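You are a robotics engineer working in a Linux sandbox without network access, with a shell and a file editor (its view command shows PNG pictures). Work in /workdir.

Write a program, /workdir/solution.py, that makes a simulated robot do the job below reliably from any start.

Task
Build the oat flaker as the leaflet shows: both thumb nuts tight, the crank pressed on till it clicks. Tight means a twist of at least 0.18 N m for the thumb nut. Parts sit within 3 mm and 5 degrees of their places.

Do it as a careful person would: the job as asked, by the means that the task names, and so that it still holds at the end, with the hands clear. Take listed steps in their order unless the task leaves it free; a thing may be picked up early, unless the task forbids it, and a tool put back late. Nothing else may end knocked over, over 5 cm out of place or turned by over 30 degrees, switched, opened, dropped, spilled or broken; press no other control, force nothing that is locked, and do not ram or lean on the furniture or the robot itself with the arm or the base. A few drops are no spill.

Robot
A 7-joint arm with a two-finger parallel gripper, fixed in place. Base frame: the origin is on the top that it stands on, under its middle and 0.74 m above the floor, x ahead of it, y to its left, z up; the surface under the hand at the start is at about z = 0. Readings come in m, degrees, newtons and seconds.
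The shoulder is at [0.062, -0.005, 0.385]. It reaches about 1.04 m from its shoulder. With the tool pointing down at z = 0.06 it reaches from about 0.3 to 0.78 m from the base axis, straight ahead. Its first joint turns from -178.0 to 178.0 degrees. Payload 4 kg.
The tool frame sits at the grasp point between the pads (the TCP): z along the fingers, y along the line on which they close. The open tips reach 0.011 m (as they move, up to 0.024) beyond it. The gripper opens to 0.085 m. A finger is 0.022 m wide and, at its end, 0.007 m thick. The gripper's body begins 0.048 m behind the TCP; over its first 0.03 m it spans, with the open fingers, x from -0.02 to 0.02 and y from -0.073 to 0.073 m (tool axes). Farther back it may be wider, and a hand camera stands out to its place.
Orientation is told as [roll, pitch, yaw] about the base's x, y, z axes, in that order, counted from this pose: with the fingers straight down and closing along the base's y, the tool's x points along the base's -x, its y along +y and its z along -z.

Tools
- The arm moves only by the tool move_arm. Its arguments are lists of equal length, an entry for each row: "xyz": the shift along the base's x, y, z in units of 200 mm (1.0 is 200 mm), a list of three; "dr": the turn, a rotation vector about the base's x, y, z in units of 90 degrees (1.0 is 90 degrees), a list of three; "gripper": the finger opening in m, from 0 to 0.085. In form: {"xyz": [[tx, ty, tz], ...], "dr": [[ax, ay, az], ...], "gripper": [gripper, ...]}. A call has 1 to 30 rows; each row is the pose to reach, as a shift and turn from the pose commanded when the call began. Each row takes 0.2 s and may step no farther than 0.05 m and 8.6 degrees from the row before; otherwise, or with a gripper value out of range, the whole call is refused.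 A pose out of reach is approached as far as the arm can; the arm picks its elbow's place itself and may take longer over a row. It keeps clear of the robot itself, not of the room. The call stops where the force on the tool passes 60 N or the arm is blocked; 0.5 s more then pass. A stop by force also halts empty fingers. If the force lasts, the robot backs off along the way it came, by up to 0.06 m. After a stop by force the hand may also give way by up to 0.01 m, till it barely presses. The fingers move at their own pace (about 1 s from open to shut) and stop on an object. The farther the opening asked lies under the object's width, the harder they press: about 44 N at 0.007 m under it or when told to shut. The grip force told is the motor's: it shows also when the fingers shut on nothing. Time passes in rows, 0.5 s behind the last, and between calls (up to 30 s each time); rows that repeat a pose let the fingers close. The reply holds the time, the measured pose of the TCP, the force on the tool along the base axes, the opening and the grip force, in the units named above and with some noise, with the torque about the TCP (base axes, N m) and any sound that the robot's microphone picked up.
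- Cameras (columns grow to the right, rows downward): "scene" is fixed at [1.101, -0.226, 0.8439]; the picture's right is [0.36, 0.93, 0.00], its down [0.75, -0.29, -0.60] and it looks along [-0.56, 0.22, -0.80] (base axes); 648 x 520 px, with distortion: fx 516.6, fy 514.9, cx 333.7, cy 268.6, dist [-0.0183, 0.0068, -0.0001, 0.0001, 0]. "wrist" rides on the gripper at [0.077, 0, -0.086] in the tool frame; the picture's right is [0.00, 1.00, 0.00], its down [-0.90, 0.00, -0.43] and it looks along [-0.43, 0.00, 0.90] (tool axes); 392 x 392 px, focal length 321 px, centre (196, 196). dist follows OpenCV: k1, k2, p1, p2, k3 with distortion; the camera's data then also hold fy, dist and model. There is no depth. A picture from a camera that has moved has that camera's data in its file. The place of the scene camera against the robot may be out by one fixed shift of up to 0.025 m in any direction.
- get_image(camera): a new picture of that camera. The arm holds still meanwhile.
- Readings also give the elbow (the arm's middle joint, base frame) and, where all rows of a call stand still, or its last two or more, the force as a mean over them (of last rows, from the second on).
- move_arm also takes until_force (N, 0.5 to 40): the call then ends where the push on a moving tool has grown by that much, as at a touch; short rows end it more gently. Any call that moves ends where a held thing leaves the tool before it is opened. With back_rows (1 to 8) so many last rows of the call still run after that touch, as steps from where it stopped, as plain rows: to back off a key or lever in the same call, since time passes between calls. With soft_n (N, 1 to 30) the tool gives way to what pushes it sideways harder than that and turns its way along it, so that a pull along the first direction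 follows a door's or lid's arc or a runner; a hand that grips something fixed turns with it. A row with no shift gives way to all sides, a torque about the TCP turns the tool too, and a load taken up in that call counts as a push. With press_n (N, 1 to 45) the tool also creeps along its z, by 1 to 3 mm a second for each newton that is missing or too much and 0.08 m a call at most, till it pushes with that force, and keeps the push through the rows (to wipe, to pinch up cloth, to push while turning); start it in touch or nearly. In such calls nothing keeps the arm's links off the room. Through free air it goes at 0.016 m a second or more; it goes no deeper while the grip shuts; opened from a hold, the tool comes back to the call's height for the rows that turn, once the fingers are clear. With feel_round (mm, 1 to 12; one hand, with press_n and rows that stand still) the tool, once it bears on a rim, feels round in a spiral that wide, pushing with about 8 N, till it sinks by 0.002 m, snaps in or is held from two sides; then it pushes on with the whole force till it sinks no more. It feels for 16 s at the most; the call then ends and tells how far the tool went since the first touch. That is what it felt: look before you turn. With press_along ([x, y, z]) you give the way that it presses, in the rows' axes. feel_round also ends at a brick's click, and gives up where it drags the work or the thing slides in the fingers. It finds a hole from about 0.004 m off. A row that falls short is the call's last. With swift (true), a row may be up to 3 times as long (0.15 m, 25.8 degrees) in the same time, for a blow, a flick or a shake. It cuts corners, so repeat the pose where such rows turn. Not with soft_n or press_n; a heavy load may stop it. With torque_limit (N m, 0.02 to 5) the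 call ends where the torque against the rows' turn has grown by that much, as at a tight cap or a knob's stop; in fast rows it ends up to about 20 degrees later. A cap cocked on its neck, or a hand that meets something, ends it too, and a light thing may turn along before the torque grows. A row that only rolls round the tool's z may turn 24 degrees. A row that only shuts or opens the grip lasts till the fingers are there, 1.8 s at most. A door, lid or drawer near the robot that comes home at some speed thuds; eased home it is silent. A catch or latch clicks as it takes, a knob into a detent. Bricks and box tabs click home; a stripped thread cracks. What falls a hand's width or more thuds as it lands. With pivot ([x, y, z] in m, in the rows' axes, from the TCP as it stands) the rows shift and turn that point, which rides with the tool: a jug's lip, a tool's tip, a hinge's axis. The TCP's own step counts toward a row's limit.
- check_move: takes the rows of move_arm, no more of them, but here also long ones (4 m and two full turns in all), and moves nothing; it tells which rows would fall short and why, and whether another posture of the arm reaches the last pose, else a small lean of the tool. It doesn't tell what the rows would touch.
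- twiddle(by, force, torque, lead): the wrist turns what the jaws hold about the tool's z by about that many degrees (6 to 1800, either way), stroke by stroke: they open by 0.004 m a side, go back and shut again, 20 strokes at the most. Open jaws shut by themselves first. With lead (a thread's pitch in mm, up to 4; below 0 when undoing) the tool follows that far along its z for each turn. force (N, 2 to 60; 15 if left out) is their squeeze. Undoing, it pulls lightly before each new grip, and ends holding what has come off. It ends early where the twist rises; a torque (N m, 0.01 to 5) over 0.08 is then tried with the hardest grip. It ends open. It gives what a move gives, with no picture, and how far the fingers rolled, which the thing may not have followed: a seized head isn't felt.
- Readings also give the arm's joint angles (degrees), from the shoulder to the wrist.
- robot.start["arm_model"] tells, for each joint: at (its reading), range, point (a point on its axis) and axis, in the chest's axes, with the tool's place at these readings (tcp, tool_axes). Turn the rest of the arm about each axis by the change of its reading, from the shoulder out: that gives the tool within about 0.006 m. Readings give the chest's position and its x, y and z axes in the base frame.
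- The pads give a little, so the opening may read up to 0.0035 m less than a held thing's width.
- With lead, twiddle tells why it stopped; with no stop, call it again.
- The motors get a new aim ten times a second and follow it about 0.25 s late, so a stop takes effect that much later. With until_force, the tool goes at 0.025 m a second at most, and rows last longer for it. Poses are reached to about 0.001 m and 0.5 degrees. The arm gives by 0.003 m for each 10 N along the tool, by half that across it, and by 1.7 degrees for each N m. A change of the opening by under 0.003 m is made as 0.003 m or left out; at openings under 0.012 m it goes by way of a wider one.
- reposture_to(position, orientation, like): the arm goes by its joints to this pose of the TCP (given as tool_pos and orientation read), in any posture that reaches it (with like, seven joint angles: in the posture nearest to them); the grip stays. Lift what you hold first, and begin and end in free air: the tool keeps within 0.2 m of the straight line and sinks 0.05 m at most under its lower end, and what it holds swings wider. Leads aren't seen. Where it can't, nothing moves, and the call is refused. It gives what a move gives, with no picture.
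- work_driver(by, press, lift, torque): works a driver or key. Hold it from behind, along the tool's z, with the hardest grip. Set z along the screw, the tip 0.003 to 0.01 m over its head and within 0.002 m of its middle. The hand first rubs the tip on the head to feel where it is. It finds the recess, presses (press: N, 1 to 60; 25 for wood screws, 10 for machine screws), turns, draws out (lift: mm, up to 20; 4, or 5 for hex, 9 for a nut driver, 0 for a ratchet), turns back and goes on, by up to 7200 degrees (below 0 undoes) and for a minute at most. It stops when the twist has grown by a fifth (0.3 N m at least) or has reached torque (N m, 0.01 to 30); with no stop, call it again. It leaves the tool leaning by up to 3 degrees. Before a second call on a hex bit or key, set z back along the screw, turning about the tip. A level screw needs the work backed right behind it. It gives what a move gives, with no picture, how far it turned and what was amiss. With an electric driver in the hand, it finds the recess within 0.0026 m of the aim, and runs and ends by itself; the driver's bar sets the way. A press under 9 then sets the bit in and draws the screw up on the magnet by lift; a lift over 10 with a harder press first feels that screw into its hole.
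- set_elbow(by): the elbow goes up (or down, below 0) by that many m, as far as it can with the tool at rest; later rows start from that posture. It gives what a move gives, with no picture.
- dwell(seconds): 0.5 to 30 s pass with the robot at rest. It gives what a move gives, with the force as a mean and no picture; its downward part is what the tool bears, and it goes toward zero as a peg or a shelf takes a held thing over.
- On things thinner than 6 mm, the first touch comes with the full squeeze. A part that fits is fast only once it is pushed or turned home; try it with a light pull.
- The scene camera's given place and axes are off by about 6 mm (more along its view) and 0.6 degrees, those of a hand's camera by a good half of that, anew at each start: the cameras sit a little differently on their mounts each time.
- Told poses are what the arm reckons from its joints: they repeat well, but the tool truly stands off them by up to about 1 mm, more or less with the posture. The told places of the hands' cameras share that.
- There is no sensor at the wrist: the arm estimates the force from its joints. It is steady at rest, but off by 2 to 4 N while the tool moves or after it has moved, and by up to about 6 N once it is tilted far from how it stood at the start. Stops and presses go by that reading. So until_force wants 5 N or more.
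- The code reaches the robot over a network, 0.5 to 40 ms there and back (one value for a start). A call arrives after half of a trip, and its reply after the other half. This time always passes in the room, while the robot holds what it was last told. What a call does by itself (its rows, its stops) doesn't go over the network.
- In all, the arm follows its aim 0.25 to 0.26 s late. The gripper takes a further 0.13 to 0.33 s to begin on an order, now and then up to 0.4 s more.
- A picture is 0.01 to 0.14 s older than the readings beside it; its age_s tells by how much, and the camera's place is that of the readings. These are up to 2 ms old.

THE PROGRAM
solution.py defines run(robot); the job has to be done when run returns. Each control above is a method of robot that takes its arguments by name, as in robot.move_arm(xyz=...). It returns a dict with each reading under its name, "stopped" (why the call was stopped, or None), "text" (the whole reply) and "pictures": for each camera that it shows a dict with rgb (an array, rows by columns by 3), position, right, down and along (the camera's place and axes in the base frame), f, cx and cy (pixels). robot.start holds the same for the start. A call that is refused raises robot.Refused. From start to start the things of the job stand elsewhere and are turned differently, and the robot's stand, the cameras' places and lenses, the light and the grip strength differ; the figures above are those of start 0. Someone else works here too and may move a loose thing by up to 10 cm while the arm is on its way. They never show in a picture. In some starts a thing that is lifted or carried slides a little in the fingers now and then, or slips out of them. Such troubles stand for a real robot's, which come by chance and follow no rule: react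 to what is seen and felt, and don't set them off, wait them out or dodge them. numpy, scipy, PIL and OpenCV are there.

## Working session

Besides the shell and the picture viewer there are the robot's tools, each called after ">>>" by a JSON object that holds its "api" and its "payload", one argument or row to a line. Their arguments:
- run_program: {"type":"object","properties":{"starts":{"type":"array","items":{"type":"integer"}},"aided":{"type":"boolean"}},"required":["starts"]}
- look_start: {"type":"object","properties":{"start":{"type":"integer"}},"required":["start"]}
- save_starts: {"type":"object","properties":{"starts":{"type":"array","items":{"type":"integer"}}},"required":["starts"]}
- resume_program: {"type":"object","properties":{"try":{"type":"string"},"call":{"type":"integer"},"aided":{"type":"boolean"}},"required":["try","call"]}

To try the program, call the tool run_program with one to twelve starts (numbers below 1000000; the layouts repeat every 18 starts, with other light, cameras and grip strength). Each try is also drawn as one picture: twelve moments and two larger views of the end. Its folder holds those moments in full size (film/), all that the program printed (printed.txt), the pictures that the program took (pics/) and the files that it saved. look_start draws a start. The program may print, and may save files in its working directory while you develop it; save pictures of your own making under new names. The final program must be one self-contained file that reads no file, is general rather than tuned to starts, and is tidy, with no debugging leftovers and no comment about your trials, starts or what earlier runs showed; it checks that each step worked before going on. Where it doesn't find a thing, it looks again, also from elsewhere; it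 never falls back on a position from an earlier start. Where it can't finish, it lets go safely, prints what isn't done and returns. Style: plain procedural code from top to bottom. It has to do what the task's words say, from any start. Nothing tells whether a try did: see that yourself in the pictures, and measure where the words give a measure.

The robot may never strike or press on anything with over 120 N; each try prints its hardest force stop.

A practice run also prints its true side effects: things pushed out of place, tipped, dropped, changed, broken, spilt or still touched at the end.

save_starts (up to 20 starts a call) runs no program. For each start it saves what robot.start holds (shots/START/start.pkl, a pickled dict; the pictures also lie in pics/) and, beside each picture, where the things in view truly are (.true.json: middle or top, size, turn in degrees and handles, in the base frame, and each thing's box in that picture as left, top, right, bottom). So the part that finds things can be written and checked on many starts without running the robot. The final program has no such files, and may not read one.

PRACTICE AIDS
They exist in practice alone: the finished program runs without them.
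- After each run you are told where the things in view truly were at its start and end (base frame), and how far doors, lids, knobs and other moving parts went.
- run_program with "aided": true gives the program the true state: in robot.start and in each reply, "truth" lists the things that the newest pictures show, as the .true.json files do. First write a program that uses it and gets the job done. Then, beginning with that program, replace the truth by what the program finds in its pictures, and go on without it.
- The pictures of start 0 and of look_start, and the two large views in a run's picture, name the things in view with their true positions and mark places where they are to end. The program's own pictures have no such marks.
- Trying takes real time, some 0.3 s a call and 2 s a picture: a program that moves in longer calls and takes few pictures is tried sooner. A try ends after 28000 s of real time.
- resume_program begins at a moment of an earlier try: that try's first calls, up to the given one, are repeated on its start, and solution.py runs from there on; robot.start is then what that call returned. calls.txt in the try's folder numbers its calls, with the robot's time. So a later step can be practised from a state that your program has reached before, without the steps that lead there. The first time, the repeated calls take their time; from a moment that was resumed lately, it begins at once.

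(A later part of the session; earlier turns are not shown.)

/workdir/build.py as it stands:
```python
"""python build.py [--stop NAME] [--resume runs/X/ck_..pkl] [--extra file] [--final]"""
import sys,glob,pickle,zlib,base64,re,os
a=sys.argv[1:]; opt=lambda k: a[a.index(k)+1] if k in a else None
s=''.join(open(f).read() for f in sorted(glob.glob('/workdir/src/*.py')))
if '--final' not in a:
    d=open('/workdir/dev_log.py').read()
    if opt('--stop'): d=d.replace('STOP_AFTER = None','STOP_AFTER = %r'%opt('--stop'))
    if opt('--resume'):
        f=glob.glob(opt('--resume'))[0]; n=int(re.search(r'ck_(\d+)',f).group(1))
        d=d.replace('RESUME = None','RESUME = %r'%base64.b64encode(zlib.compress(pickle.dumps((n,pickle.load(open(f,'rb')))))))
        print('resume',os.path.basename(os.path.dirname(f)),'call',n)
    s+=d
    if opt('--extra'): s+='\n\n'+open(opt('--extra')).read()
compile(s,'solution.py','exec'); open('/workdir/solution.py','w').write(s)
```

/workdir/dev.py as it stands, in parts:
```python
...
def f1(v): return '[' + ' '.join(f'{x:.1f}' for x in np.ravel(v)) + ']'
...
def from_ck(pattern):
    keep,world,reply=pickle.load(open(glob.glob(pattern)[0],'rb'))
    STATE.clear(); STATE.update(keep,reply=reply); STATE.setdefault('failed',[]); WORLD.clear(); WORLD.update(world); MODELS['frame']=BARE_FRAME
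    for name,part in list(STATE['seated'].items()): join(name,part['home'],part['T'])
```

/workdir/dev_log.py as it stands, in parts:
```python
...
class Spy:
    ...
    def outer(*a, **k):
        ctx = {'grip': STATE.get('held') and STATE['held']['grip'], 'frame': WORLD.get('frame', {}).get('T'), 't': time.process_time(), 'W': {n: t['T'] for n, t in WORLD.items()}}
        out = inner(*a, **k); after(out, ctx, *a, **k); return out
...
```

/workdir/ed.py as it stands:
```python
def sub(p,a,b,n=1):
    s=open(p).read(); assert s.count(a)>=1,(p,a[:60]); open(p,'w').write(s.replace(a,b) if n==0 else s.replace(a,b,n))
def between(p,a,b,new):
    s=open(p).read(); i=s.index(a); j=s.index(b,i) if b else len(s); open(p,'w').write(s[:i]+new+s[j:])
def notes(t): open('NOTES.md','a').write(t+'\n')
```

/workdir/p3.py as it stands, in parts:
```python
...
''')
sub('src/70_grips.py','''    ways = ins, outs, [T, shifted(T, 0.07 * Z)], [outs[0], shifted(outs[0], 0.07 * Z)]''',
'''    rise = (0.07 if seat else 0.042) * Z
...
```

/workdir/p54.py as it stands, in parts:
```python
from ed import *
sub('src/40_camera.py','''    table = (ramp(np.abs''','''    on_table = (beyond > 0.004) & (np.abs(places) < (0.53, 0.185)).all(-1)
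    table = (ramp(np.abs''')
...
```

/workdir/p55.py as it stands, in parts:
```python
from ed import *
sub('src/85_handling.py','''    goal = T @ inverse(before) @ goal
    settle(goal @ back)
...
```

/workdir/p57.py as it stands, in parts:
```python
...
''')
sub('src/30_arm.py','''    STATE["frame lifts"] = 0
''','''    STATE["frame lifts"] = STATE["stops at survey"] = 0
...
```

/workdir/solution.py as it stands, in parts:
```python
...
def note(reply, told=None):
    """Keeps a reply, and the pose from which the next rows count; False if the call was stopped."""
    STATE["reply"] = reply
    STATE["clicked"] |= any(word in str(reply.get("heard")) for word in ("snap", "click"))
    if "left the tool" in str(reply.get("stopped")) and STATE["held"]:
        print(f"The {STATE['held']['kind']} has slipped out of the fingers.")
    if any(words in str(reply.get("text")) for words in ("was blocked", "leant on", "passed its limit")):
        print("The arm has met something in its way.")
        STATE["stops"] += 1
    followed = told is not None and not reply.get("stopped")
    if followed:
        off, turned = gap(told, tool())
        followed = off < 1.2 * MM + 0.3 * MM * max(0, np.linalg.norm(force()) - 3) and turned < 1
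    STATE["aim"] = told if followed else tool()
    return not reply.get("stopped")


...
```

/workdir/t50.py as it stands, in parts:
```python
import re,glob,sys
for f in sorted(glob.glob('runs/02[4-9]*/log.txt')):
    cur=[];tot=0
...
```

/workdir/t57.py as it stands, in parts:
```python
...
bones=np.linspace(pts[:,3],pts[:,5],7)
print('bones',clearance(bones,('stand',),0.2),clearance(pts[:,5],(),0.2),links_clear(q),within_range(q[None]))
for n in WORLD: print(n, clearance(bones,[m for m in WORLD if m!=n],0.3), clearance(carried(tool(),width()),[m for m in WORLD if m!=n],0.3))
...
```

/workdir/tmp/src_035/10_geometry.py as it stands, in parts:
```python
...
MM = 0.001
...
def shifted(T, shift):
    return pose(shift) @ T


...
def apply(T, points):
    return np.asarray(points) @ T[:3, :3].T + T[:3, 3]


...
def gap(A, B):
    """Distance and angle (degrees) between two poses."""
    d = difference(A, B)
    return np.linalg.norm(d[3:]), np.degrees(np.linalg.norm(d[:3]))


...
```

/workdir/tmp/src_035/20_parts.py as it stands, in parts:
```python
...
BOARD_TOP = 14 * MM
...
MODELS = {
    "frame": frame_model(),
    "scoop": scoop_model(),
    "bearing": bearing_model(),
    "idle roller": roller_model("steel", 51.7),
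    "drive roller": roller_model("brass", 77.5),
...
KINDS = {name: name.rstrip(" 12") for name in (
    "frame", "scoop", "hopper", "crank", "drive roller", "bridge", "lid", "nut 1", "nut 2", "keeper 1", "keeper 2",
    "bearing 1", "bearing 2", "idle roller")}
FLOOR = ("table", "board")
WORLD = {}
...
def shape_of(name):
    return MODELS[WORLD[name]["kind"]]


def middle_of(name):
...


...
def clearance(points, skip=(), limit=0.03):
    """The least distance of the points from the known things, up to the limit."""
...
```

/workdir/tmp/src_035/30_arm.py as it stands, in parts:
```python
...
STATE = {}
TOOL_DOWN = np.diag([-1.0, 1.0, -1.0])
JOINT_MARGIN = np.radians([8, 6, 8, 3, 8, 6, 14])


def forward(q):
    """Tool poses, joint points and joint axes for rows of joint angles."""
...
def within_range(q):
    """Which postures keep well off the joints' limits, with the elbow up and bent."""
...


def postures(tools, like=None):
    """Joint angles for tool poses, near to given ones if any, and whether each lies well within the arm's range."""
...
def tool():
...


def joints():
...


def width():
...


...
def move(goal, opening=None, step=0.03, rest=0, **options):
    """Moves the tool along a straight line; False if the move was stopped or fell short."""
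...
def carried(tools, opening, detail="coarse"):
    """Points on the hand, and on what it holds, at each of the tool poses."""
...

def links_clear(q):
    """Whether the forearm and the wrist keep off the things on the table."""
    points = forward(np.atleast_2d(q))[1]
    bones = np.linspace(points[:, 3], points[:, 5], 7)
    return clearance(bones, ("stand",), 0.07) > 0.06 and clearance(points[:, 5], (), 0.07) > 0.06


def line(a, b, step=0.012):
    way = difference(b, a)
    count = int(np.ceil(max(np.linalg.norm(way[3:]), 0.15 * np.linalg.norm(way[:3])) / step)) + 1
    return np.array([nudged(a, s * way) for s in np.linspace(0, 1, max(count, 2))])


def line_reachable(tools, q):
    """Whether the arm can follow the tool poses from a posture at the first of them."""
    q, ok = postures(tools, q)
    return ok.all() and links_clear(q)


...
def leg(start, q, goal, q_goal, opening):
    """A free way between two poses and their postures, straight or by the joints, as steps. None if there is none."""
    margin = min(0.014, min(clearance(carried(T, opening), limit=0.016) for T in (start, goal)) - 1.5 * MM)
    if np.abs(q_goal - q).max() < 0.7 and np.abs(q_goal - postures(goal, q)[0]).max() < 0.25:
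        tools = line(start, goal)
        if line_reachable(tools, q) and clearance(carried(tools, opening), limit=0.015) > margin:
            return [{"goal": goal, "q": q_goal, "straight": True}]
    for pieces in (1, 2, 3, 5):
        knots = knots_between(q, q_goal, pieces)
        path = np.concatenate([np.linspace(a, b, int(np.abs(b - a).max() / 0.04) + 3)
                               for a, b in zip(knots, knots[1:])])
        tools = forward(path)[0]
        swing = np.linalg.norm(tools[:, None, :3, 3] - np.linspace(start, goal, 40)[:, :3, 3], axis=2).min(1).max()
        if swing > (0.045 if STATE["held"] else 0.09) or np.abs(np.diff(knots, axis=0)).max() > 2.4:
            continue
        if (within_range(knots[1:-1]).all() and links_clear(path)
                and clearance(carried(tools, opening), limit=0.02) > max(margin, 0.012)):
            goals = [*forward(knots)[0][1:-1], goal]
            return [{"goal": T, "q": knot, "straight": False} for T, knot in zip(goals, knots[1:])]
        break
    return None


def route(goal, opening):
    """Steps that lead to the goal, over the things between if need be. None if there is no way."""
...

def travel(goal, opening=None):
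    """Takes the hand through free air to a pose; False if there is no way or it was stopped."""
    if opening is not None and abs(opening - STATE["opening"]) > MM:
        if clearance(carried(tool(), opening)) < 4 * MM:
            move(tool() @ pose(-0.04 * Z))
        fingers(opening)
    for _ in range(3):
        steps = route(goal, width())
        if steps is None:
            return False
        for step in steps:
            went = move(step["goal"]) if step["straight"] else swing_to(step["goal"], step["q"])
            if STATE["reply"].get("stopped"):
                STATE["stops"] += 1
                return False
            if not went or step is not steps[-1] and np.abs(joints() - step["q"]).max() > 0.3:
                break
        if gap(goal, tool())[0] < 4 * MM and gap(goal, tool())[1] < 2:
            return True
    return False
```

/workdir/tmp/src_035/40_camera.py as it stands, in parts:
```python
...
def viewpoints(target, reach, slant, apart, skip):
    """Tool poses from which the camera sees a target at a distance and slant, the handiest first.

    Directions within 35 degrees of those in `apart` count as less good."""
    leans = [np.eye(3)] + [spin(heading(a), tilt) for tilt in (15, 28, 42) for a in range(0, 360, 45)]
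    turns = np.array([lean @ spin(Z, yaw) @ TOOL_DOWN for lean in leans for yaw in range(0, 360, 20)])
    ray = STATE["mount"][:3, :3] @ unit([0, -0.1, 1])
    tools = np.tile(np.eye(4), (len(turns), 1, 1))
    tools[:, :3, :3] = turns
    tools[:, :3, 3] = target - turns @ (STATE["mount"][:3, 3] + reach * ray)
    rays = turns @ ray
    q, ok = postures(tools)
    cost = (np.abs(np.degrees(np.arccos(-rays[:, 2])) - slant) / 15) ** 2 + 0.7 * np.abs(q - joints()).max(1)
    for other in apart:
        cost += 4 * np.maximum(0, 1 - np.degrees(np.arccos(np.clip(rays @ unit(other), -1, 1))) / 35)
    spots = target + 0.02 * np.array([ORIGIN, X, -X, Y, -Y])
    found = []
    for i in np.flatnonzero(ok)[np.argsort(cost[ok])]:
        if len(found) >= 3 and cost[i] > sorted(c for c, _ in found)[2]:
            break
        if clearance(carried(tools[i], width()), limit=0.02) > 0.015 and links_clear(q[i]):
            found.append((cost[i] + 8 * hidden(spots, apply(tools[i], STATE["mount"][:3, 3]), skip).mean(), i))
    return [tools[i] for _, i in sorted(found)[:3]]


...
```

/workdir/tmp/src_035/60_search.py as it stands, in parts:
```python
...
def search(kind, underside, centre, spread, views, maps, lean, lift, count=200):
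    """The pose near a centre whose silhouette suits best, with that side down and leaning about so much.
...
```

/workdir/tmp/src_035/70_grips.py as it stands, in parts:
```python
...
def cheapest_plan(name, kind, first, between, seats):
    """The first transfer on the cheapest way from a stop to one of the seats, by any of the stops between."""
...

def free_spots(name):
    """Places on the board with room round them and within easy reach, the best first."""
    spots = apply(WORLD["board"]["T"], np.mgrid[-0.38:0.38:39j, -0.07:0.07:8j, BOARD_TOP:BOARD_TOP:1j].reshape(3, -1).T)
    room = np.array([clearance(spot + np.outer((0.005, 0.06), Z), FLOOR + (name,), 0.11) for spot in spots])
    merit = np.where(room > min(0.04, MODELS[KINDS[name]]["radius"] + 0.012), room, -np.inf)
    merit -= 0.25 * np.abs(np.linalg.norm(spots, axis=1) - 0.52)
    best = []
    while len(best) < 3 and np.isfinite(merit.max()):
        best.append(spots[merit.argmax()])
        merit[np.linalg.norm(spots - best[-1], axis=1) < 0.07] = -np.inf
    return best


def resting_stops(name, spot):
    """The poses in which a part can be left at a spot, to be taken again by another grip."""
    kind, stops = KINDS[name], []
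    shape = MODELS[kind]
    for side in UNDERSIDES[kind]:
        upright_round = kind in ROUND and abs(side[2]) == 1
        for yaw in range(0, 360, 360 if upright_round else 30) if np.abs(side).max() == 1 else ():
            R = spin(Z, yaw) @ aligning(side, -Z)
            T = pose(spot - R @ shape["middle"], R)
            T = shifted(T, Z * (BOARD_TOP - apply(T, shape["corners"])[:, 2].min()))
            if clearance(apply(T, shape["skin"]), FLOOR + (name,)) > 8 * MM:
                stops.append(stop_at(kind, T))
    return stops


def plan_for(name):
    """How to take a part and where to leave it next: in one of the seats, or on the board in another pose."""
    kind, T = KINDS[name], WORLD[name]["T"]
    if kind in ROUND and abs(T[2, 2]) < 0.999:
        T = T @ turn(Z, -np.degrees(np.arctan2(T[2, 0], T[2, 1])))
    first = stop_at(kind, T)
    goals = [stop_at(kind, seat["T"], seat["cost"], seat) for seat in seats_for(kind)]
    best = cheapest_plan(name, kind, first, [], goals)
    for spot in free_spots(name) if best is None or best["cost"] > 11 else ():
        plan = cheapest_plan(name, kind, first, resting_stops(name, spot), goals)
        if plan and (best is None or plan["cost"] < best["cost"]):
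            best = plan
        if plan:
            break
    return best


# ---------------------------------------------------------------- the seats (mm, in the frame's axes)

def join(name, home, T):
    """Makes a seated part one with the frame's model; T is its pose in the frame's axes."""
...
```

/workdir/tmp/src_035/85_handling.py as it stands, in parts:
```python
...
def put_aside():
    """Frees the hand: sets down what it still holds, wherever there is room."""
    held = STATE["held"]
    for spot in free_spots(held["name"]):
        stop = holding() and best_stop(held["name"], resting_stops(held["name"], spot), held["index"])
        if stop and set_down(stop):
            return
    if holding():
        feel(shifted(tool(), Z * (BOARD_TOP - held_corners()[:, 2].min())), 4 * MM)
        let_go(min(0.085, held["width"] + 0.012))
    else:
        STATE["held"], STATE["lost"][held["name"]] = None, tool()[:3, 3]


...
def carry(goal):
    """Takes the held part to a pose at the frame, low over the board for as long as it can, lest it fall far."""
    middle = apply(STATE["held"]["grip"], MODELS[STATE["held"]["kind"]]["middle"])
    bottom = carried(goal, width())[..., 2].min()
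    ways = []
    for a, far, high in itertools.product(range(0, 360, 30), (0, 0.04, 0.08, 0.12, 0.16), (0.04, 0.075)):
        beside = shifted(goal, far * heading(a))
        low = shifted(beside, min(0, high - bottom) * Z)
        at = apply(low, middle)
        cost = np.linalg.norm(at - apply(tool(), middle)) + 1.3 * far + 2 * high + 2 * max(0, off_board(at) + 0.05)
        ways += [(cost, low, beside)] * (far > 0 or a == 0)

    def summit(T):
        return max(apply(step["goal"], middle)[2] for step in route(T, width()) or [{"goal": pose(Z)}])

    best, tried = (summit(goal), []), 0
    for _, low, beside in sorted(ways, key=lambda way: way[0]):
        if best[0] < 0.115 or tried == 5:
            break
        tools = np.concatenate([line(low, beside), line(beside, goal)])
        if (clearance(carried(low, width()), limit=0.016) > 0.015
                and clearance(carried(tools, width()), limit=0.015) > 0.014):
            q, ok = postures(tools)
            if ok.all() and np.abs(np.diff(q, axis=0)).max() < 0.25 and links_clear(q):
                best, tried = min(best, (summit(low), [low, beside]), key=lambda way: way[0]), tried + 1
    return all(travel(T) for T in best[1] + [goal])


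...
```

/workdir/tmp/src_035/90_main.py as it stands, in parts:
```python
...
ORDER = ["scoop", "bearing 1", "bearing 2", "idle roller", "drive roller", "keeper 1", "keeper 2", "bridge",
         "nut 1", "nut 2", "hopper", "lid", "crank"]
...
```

```bash
cd /workdir && python - <<'E'
from ed import *
p='src/30_arm.py'
between(p,'def links_clear(q):','def line(a, b','''def link_room(q):
    """How far the middle lines of the forearm and the wrist keep off the things on the table."""
    points = forward(np.atleast_2d(q))[1]
    bones = np.linspace(points[:, 3], points[:, 5], 7)
    return min(clearance(bones, ("stand",), 0.07), clearance(points[:, 5], (), 0.07))


''')
sub(p,'''def line_reachable(tools, q):
    """Whether the arm can follow the tool poses from a posture at the first of them."""
    q, ok = postures(tools, q)
    return ok.all() and links_clear(q)
''','''def line_reachable(tools, q, room=LINK_ROOM):
    """Whether the arm can follow the tool poses from a posture at the first of them."""
    q, ok = postures(tools, q)
    return ok.all() and link_room(q) > room
''')
sub(p,'''JOINT_MARGIN = np.radians([8, 6, 8, 3, 8, 6, 14])
''','''JOINT_MARGIN = np.radians([8, 6, 8, 3, 8, 6, 14])
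LINK_ROOM = 0.06
''')
sub(p,'''    """A free way between two poses and their postures, straight or by the joints, as steps. None if there is none."""
    margin = min(0.014, min(clearance(carried(T, opening), limit=0.016) for T in (start, goal)) - 1.5 * MM)
''','''    """A free way between two poses and their postures, straight or by the joints, as steps. None if there is none.

    Where the arm already stands close to something, it is enough to come no closer."""
    margin = min(0.014, min(clearance(carried(T, opening), limit=0.016) for T in (start, goal)) - 1.5 * MM)
    room = min(LINK_ROOM, link_room(joints()) - 2 * MM) if gap(start, tool())[0] < MM else LINK_ROOM
''')
sub(p,'if line_reachable(tools, q) and clearance','if line_reachable(tools, q, room) and clearance')
sub(p,'within_range(knots[1:-1]).all() and links_clear(path)','within_range(knots[1:-1]).all() and link_room(path) > room')
sub(p,'''def travel(goal, opening=None):''','''def get_clear():
    """Feels its way up and back if the hand stands where no planned way leads off; False if that isn't so."""
    above = shifted(tool(), 0.08 * Z)
    if tool()[2, 3] > 0.3 or any(route(T, width()) for T in (above, STATE["parked"])):
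        return False
    return move(shifted(tool(), 0.035 * Z - 0.015 * tool()[:3, 2]), step=5 * MM, until_force=7)


def travel(goal, opening=None):''')
sub(p,'''        if steps is None:
            return False
        for step in steps:''','''        if steps is None and not get_clear():
            return False
        for step in steps or ():''')
sub('src/40_camera.py','and links_clear(q[i]):','and link_room(q[i]) > LINK_ROOM:')
sub('src/85_handling.py','and links_clear(q):','and link_room(q) > LINK_ROOM:')
p='src/70_grips.py'
between(p,'def free_spots(name):','def resting_stops','''def detour(start, spots):
    """How much longer the way from a point to the frame is by way of a spot, seen from above."""
    start, spots, end = start[:2], spots[..., :2], middle_of("frame")[:2]
    return np.linalg.norm(spots - start, axis=-1) + np.linalg.norm(spots - end, axis=-1) - np.linalg.norm(start - end)


def free_spots(name, start):
    """Places on the board with room round them and within easy reach: one on the way from a point, then the roomiest."""
    spots = apply(WORLD["board"]["T"], np.mgrid[-0.38:0.38:39j, -0.07:0.07:8j, BOARD_TOP:BOARD_TOP:1j].reshape(3, -1).T)
    room = np.array([clearance(spot + np.outer((0.005, 0.06), Z), FLOOR + (name,), 0.11) for spot in spots])
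    merit = np.where(room > min(0.04, MODELS[KINDS[name]]["radius"] + 0.012), room, -np.inf)
    merit -= 0.25 * np.abs(np.linalg.norm(spots, axis=1) - 0.52)
    best = []
    while len(best) < 4 and np.isfinite(merit.max()):
        best.append(spots[np.argmax(merit - 0.15 * detour(start, spots) * (not best))])
        merit[np.linalg.norm(spots - best[-1], axis=1) < 0.07] = -np.inf
    return best


''')
between(p,'    best = cheapest_plan(name, kind, first, [], goals)','\n\n# ---------------------------------------------------------------- the seats','''    best = cheapest_plan(name, kind, first, [], goals)
    spots = free_spots(name, middle_of(name)) if best is None or best["cost"] > 11 else ()
    for count, spot in enumerate(spots):
        plan = cheapest_plan(name, kind, first, resting_stops(name, spot), goals)
        if plan:
            plan["cost"] += 4 * detour(middle_of(name), spot) * (plan["transfers"] > 1)
        if plan and (best is None or plan["cost"] < best["cost"]):
            best = plan
        if best and (count or detour(middle_of(name), spots[-1]) < 0):
            break
    return best
''')
sub(p,' and (count or detour(middle_of(name), spots[-1]) < 0):',' and count:')
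sub('src/85_handling.py','for spot in free_spots(held["name"]):','for spot in free_spots(held["name"], tool()[:3, 3]):')
E
grep -n links_clear src/*; sed -i 's/links_clear(q)/link_room(q)/' t57.py; python t57.py
cat > t59.py <<'E'
"""regrip plans: cost, detour"""
from dev import *
import sys,re
out=[]
for run in sorted(glob.glob('runs/034_*')+glob.glob('runs/029_*'))[int(sys.argv[1])::2]:
    L=open(run+'/log.txt').read()
    for name in ORDER:
        m=re.search(r'INSTALL '+name+r'\n(?:.*\n)*?.* plan '+name+r' (.*)',L)
        if not m or ' x1 ' in m.group(1) or 'None' in m.group(1): continue
        from_ck(f"{run}/ck_*_{name.replace(' ','')}.pkl")
        if name not in WORLD: continue
        t=time.time(); p=plan_for(name)
        sp=free_spots(name,middle_of(name))
        print(run[5:],name,m.group(1)[:13],'->',p and f"{p['cost']:.1f} x{p['transfers']} detour {detour(middle_of(name),apply(p['leave']['part'],shape_of(name)['middle'])):.2f}", 'spots',f1([100*detour(middle_of(name),s) for s in sp]),f'{time.time()-t:.0f}s',flush=True)
E
(timeout 560 python t59.py 0 > tmp/o0.txt 2>&1 & timeout 560 python t59.py 1 > tmp/o1.txt 2>&1; wait); cat tmp/o0.txt tmp/o1.txt
```

```text
['stopped', 'text', 'time_s', 'tool_pos', 'orientation', 'contact_force', 'wrist_torque', 'width', 'gripper_force', 'joint angles', 'elbow', "joints allow a turn about the tool's z of", 'chest position', 'chest axes', 'arm_model']
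{'centre': [0.401, -0.36, 0.133], 'yaw': 138} [529.0 -110.0 0.0]
0 [-90.1 166.4 0.5]
180 [-110.2 358.4 0.5]
bones 0.05807203520411431 0.05807203520411431 0.05807203520411431 [ True]
table 0.3 0.1035668350405738
stand 0.2628049394325296 0.2586056632810284
frame 0.2744879204903499 0.020026347207719224
board 0.3 0.08956683504057379
room 0.3 0.3
leaflet 0.05807203520411431 0.036585792075864015
True
True
True
True
029_start72 scoop cost 9.6 x2 w -> 12.5 x2 detour 0.72 spots [0.2 72.3 36.1 61.3] 4s
029_start72 bearing 2 cost 17.7 x2  -> 17.8 x2 detour 0.08 spots [7.6 20.8 18.2 51.2] 11s
029_start72 nut 2 cost 7.9 x2 w -> 8.7 x2 detour 0.16 spots [16.4 31.6 66.9 20.4] 2s
029_start75 bearing 2 cost 17.0 x2  -> 17.6 x2 detour 0.02 spots [2.1 42.4 9.9 24.0] 7s
029_start75 nut 2 cost 14.8 x3  -> 17.7 x3 detour 0.74 spots [0.8 74.3 36.0 72.4] 2s
029_start75 crank cost 15.8 x2  -> 15.7 x2 detour 0.02 spots [2.3 77.2 37.6 76.6] 13s
029_start79 nut 2 cost 10.8 x2  -> 14.9 x3 detour 0.07 spots [7.3 41.5 32.7 16.5] 2s
029_start79 crank cost 15.4 x2  -> 15.6 x2 detour 0.03 spots [3.1 66.7 0.0 6.2] 19s
029_start82 scoop cost 10.4 x2  -> 11.2 x2 detour 0.33 spots [0.2 32.7 24.1 31.8] 2s
029_start82 bearing 1 cost 10.8 x2  -> 11.7 x2 detour 0.21 spots [20.9 33.9 14.8 15.2] 11s
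029_start82 nut 1 cost 11.8 x2  -> 10.6 x2 detour 0.05 spots [5.1 18.0 52.6 19.3] 1s
029_start85 scoop cost 10.0 x2  -> 10.3 x2 detour 0.08 spots [8.1 40.3 72.3 0.2] 2s
029_start85 nut 1 cost 10.8 x2  -> 10.5 x2 detour 0.01 spots [1.1 17.7 19.5 0.2] 1s
029_start85 nut 2 cost 10.3 x2  -> 10.8 x2 detour 0.12 spots [12.2 74.6 38.8 22.9] 1s
029_start88 scoop cost 11.0 x2  -> 11.3 x2 detour 0.13 spots [12.8 13.0 32.8 4.4] 2s
029_start88 nut 2 cost 28.8 x4  -> 25.8 x4 detour 0.01 spots [1.3 72.7 36.8 15.3] 1s
029_start88 crank cost 15.6 x2  -> 11.3 x1 detour 0.10 spots [2.0 11.0 0.1 15.5] 5s
034_start100 scoop cost 10.0 x2  -> 11.7 x2 detour 0.33 spots [0.2 32.9 24.3 32.0] 2s
034_start100 bearing 1 cost 10.8 x2  -> 12.2 x2 detour 0.21 spots [21.0 34.1 14.9 15.0] 12s
034_start100 nut 1 cost 14.4 x3  -> 15.1 x3 detour 0.05 spots [4.9 17.7 52.3 19.5] 3s
034_start105 crank cost 14.8 x2  -> 14.8 x2 detour 0.02 spots [1.8 37.9 77.3 0.3] 16s
034_start94 crank cost 15.9 x2  -> 16.3 x2 detour 0.03 spots [3.1 71.4 0.1 35.8] 13s
034_start96 nut 2 cost 11.5 x2  -> 11.6 x2 detour 0.01 spots [0.8 7.4 15.1 12.4] 1s
034_start96 crank cost 17.9 x2  -> 19.2 x2 detour 0.33 spots [33.4 80.9 14.5 24.9] 12s
029_start73 crank cost 14.8 x2  -> 14.9 x2 detour 0.02 spots [1.6 77.2 0.2 2.8] 19s
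029_start77 nut 2 cost 15.3 x3  -> 16.2 x3 detour 0.09 spots [9.3 75.7 72.8 38.2] 2s
029_start77 crank cost 14.8 x2  -> 14.8 x2 detour 0.01 spots [0.8 76.5 74.9 37.8] 16s
029_start80 nut 2 cost 7.4 x2 w -> 7.4 x2 detour 0.00 spots [0.1 70.4 5.7 1.8] 1s
029_start80 crank cost 18.1 x2  -> 19.4 x2 detour 0.01 spots [0.9 4.5 72.9 1.8] 20s
029_start84 scoop cost 11.2 x2  -> 12.3 x2 detour 0.23 spots [6.5 23.1 22.3 0.8] 2s
029_start84 bearing 2 cost 18.0 x2  -> 18.2 x2 detour 0.03 spots [3.4 14.9 0.3 19.8] 7s
029_start84 crank cost 16.0 x2  -> 10.4 x1 detour 0.04 spots [1.4 2.6 11.7 1.5] 6s
029_start87 crank cost 14.7 x2  -> 14.8 x2 detour 0.02 spots [1.9 77.1 37.7 0.3] 18s
029_start89 scoop cost 11.2 x2  -> 11.8 x2 detour 0.12 spots [11.6 36.7 24.7 76.6] 2s
029_start89 nut 2 cost 7.4 x2 w -> 8.4 x2 detour 0.14 spots [13.7 44.6 80.5 24.7] 1s
034_start103 scoop cost 10.0 x2  -> 10.3 x2 detour 0.08 spots [8.1 40.4 72.3 0.2] 2s
034_start103 nut 1 cost 10.8 x2  -> 10.9 x2 detour 0.01 spots [1.0 17.7 19.3 0.2] 1s
034_start103 nut 2 cost 10.3 x2  -> 11.5 x2 detour 0.12 spots [12.1 74.7 38.9 23.0] 2s
034_start91 crank cost 14.7 x2  -> 14.8 x2 detour 0.02 spots [1.6 77.3 0.2 2.8] 20s
034_start98 nut 2 cost 7.4 x2 w -> 7.4 x2 detour 0.00 spots [0.1 70.1 5.7 1.8] 1s
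034_start98 crank cost 19.3 x2  -> 19.4 x2 detour 0.01 spots [1.0 4.4 72.3 0.2] 32s
```

```bash
cd /workdir && python - <<'E'
from ed import *
p='src/70_grips.py'
sub(p,'''    """Places on the board with room round them and within easy reach: one on the way from a point, then the roomiest."""''','''    """Places on the board with room round them and within easy reach, first those on the way from a point."""''')
sub(p,'0.15 * detour(start, spots) * (not best))','0.15 * 0.4 ** len(best) * detour(start, spots))')
sub(p,'''        if best and count:
''','''        if best and count and best["transfers"] < 3:
''')
notes("after 035: link_room relative at start, get_clear, free_spots near the way (detour); t59.py = regrip plans offline")
E
(timeout 560 python t59.py 0 > tmp/o0.txt 2>&1 & timeout 560 python t59.py 1 > tmp/o1.txt 2>&1; wait); cat tmp/o0.txt tmp/o1.txt | awk '{print}' | grep -v "detour 0.0" 
```

```text
029_start72 scoop cost 9.6 x2 w -> 12.5 x2 detour 0.72 spots [0.2 36.1 72.3 61.3] 5s
029_start72 nut 2 cost 7.9 x2 w -> 8.7 x2 detour 0.16 spots [16.4 31.6 66.9 20.4] 2s
029_start75 nut 2 cost 14.8 x3  -> 16.1 x3 detour 0.36 spots [0.8 36.0 74.3 72.4] 3s
029_start82 scoop cost 10.4 x2  -> 10.9 x2 detour 0.25 spots [0.2 25.0 40.6 24.6] 2s
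029_start82 bearing 1 cost 10.8 x2  -> 11.4 x2 detour 0.15 spots [20.9 14.8 33.9 15.2] 11s
029_start85 nut 2 cost 10.3 x2  -> 10.8 x2 detour 0.12 spots [12.2 34.8 74.6 33.6] 1s
029_start88 scoop cost 11.0 x2  -> 11.3 x2 detour 0.13 spots [12.8 13.0 4.4 32.8] 2s
029_start88 crank cost 15.6 x2  -> 11.3 x1 detour 0.10 spots [2.0 0.1 11.0 15.5] 4s
034_start100 scoop cost 10.0 x2  -> 11.7 x2 detour 0.33 spots [0.2 32.9 24.3 32.0] 2s
034_start100 bearing 1 cost 10.8 x2  -> 11.9 x2 detour 0.15 spots [21.0 14.9 34.1 15.0] 12s
034_start96 crank cost 17.9 x2  -> 18.4 x2 detour 0.14 spots [33.4 14.5 4.3 80.9] 12s
029_start84 scoop cost 11.2 x2  -> 12.3 x2 detour 0.23 spots [6.5 23.1 22.3 0.8] 2s
029_start89 scoop cost 11.2 x2  -> 11.8 x2 detour 0.12 spots [11.6 36.7 24.7 76.6] 2s
029_start89 nut 2 cost 7.4 x2 w -> 8.4 x2 detour 0.14 spots [13.7 44.6 24.7 80.5] 1s
034_start103 nut 2 cost 10.3 x2  -> 11.5 x2 detour 0.12 spots [12.1 34.9 74.7 33.4] 2s
```

```bash
cd /workdir && for r in runs/035_*; do echo $r $(tail -1 $r/calls.txt) "|" $(cat $r/printed.txt | tr '\n' ' ' | sed 's/has slipped out of the fingers/slip/g'); done; python build.py --final && awk 'length>120' solution.py | head; python -m pyflakes solution.py 2>/dev/null | head
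```

```text
runs/035_start127 518 1236.9 s move_arm | The oat flaker is built.
runs/035_start128 587 1364.0 s reposture_to | The oat flaker is built.
runs/035_start131 536 1308.7 s reposture_to | The nut slip. Stopped: the nut was not found. Not fitted: nut 2, hopper, lid, crank
runs/035_start132 648 1499.7 s reposture_to | The bridge slip. The bridge slip. The oat flaker is built.
runs/035_start133 560 1342.6 s reposture_to | The keeper slip. The oat flaker is built.
runs/035_start134 601 1408.4 s reposture_to | The keeper slip. The nut slip. The oat flaker is built.
runs/035_start136 592 1369.1 s reposture_to | The oat flaker is built.
runs/035_start138 565 1387.2 s reposture_to | The bearing slip. The oat flaker is built.
runs/035_start139 692 1570.1 s reposture_to | The keeper slip. The bridge slip. The oat flaker is built.
runs/035_start141 536 1276.8 s reposture_to | The oat flaker is built.
runs/035_start142 768 1703.4 s reposture_to | The nut slip. The oat flaker is built.
runs/035_start143 213 418.3 s move_arm | Stopped: the frame is lost. Not fitted: drive roller, keeper 1, keeper 2, bridge, nut 1, nut 2, hopper, lid, crank
```

```bash
cd /workdir && cp -r src tmp/src_037 && cp solution.py tmp/final_037.py && python -c "
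from ed import *
notes('Run 037 launched (FINAL build tmp/final_037.py, unaided; 161,149,144,147,148,153,155,158,145,151,152,156)')"
```

```text
(no output)
```

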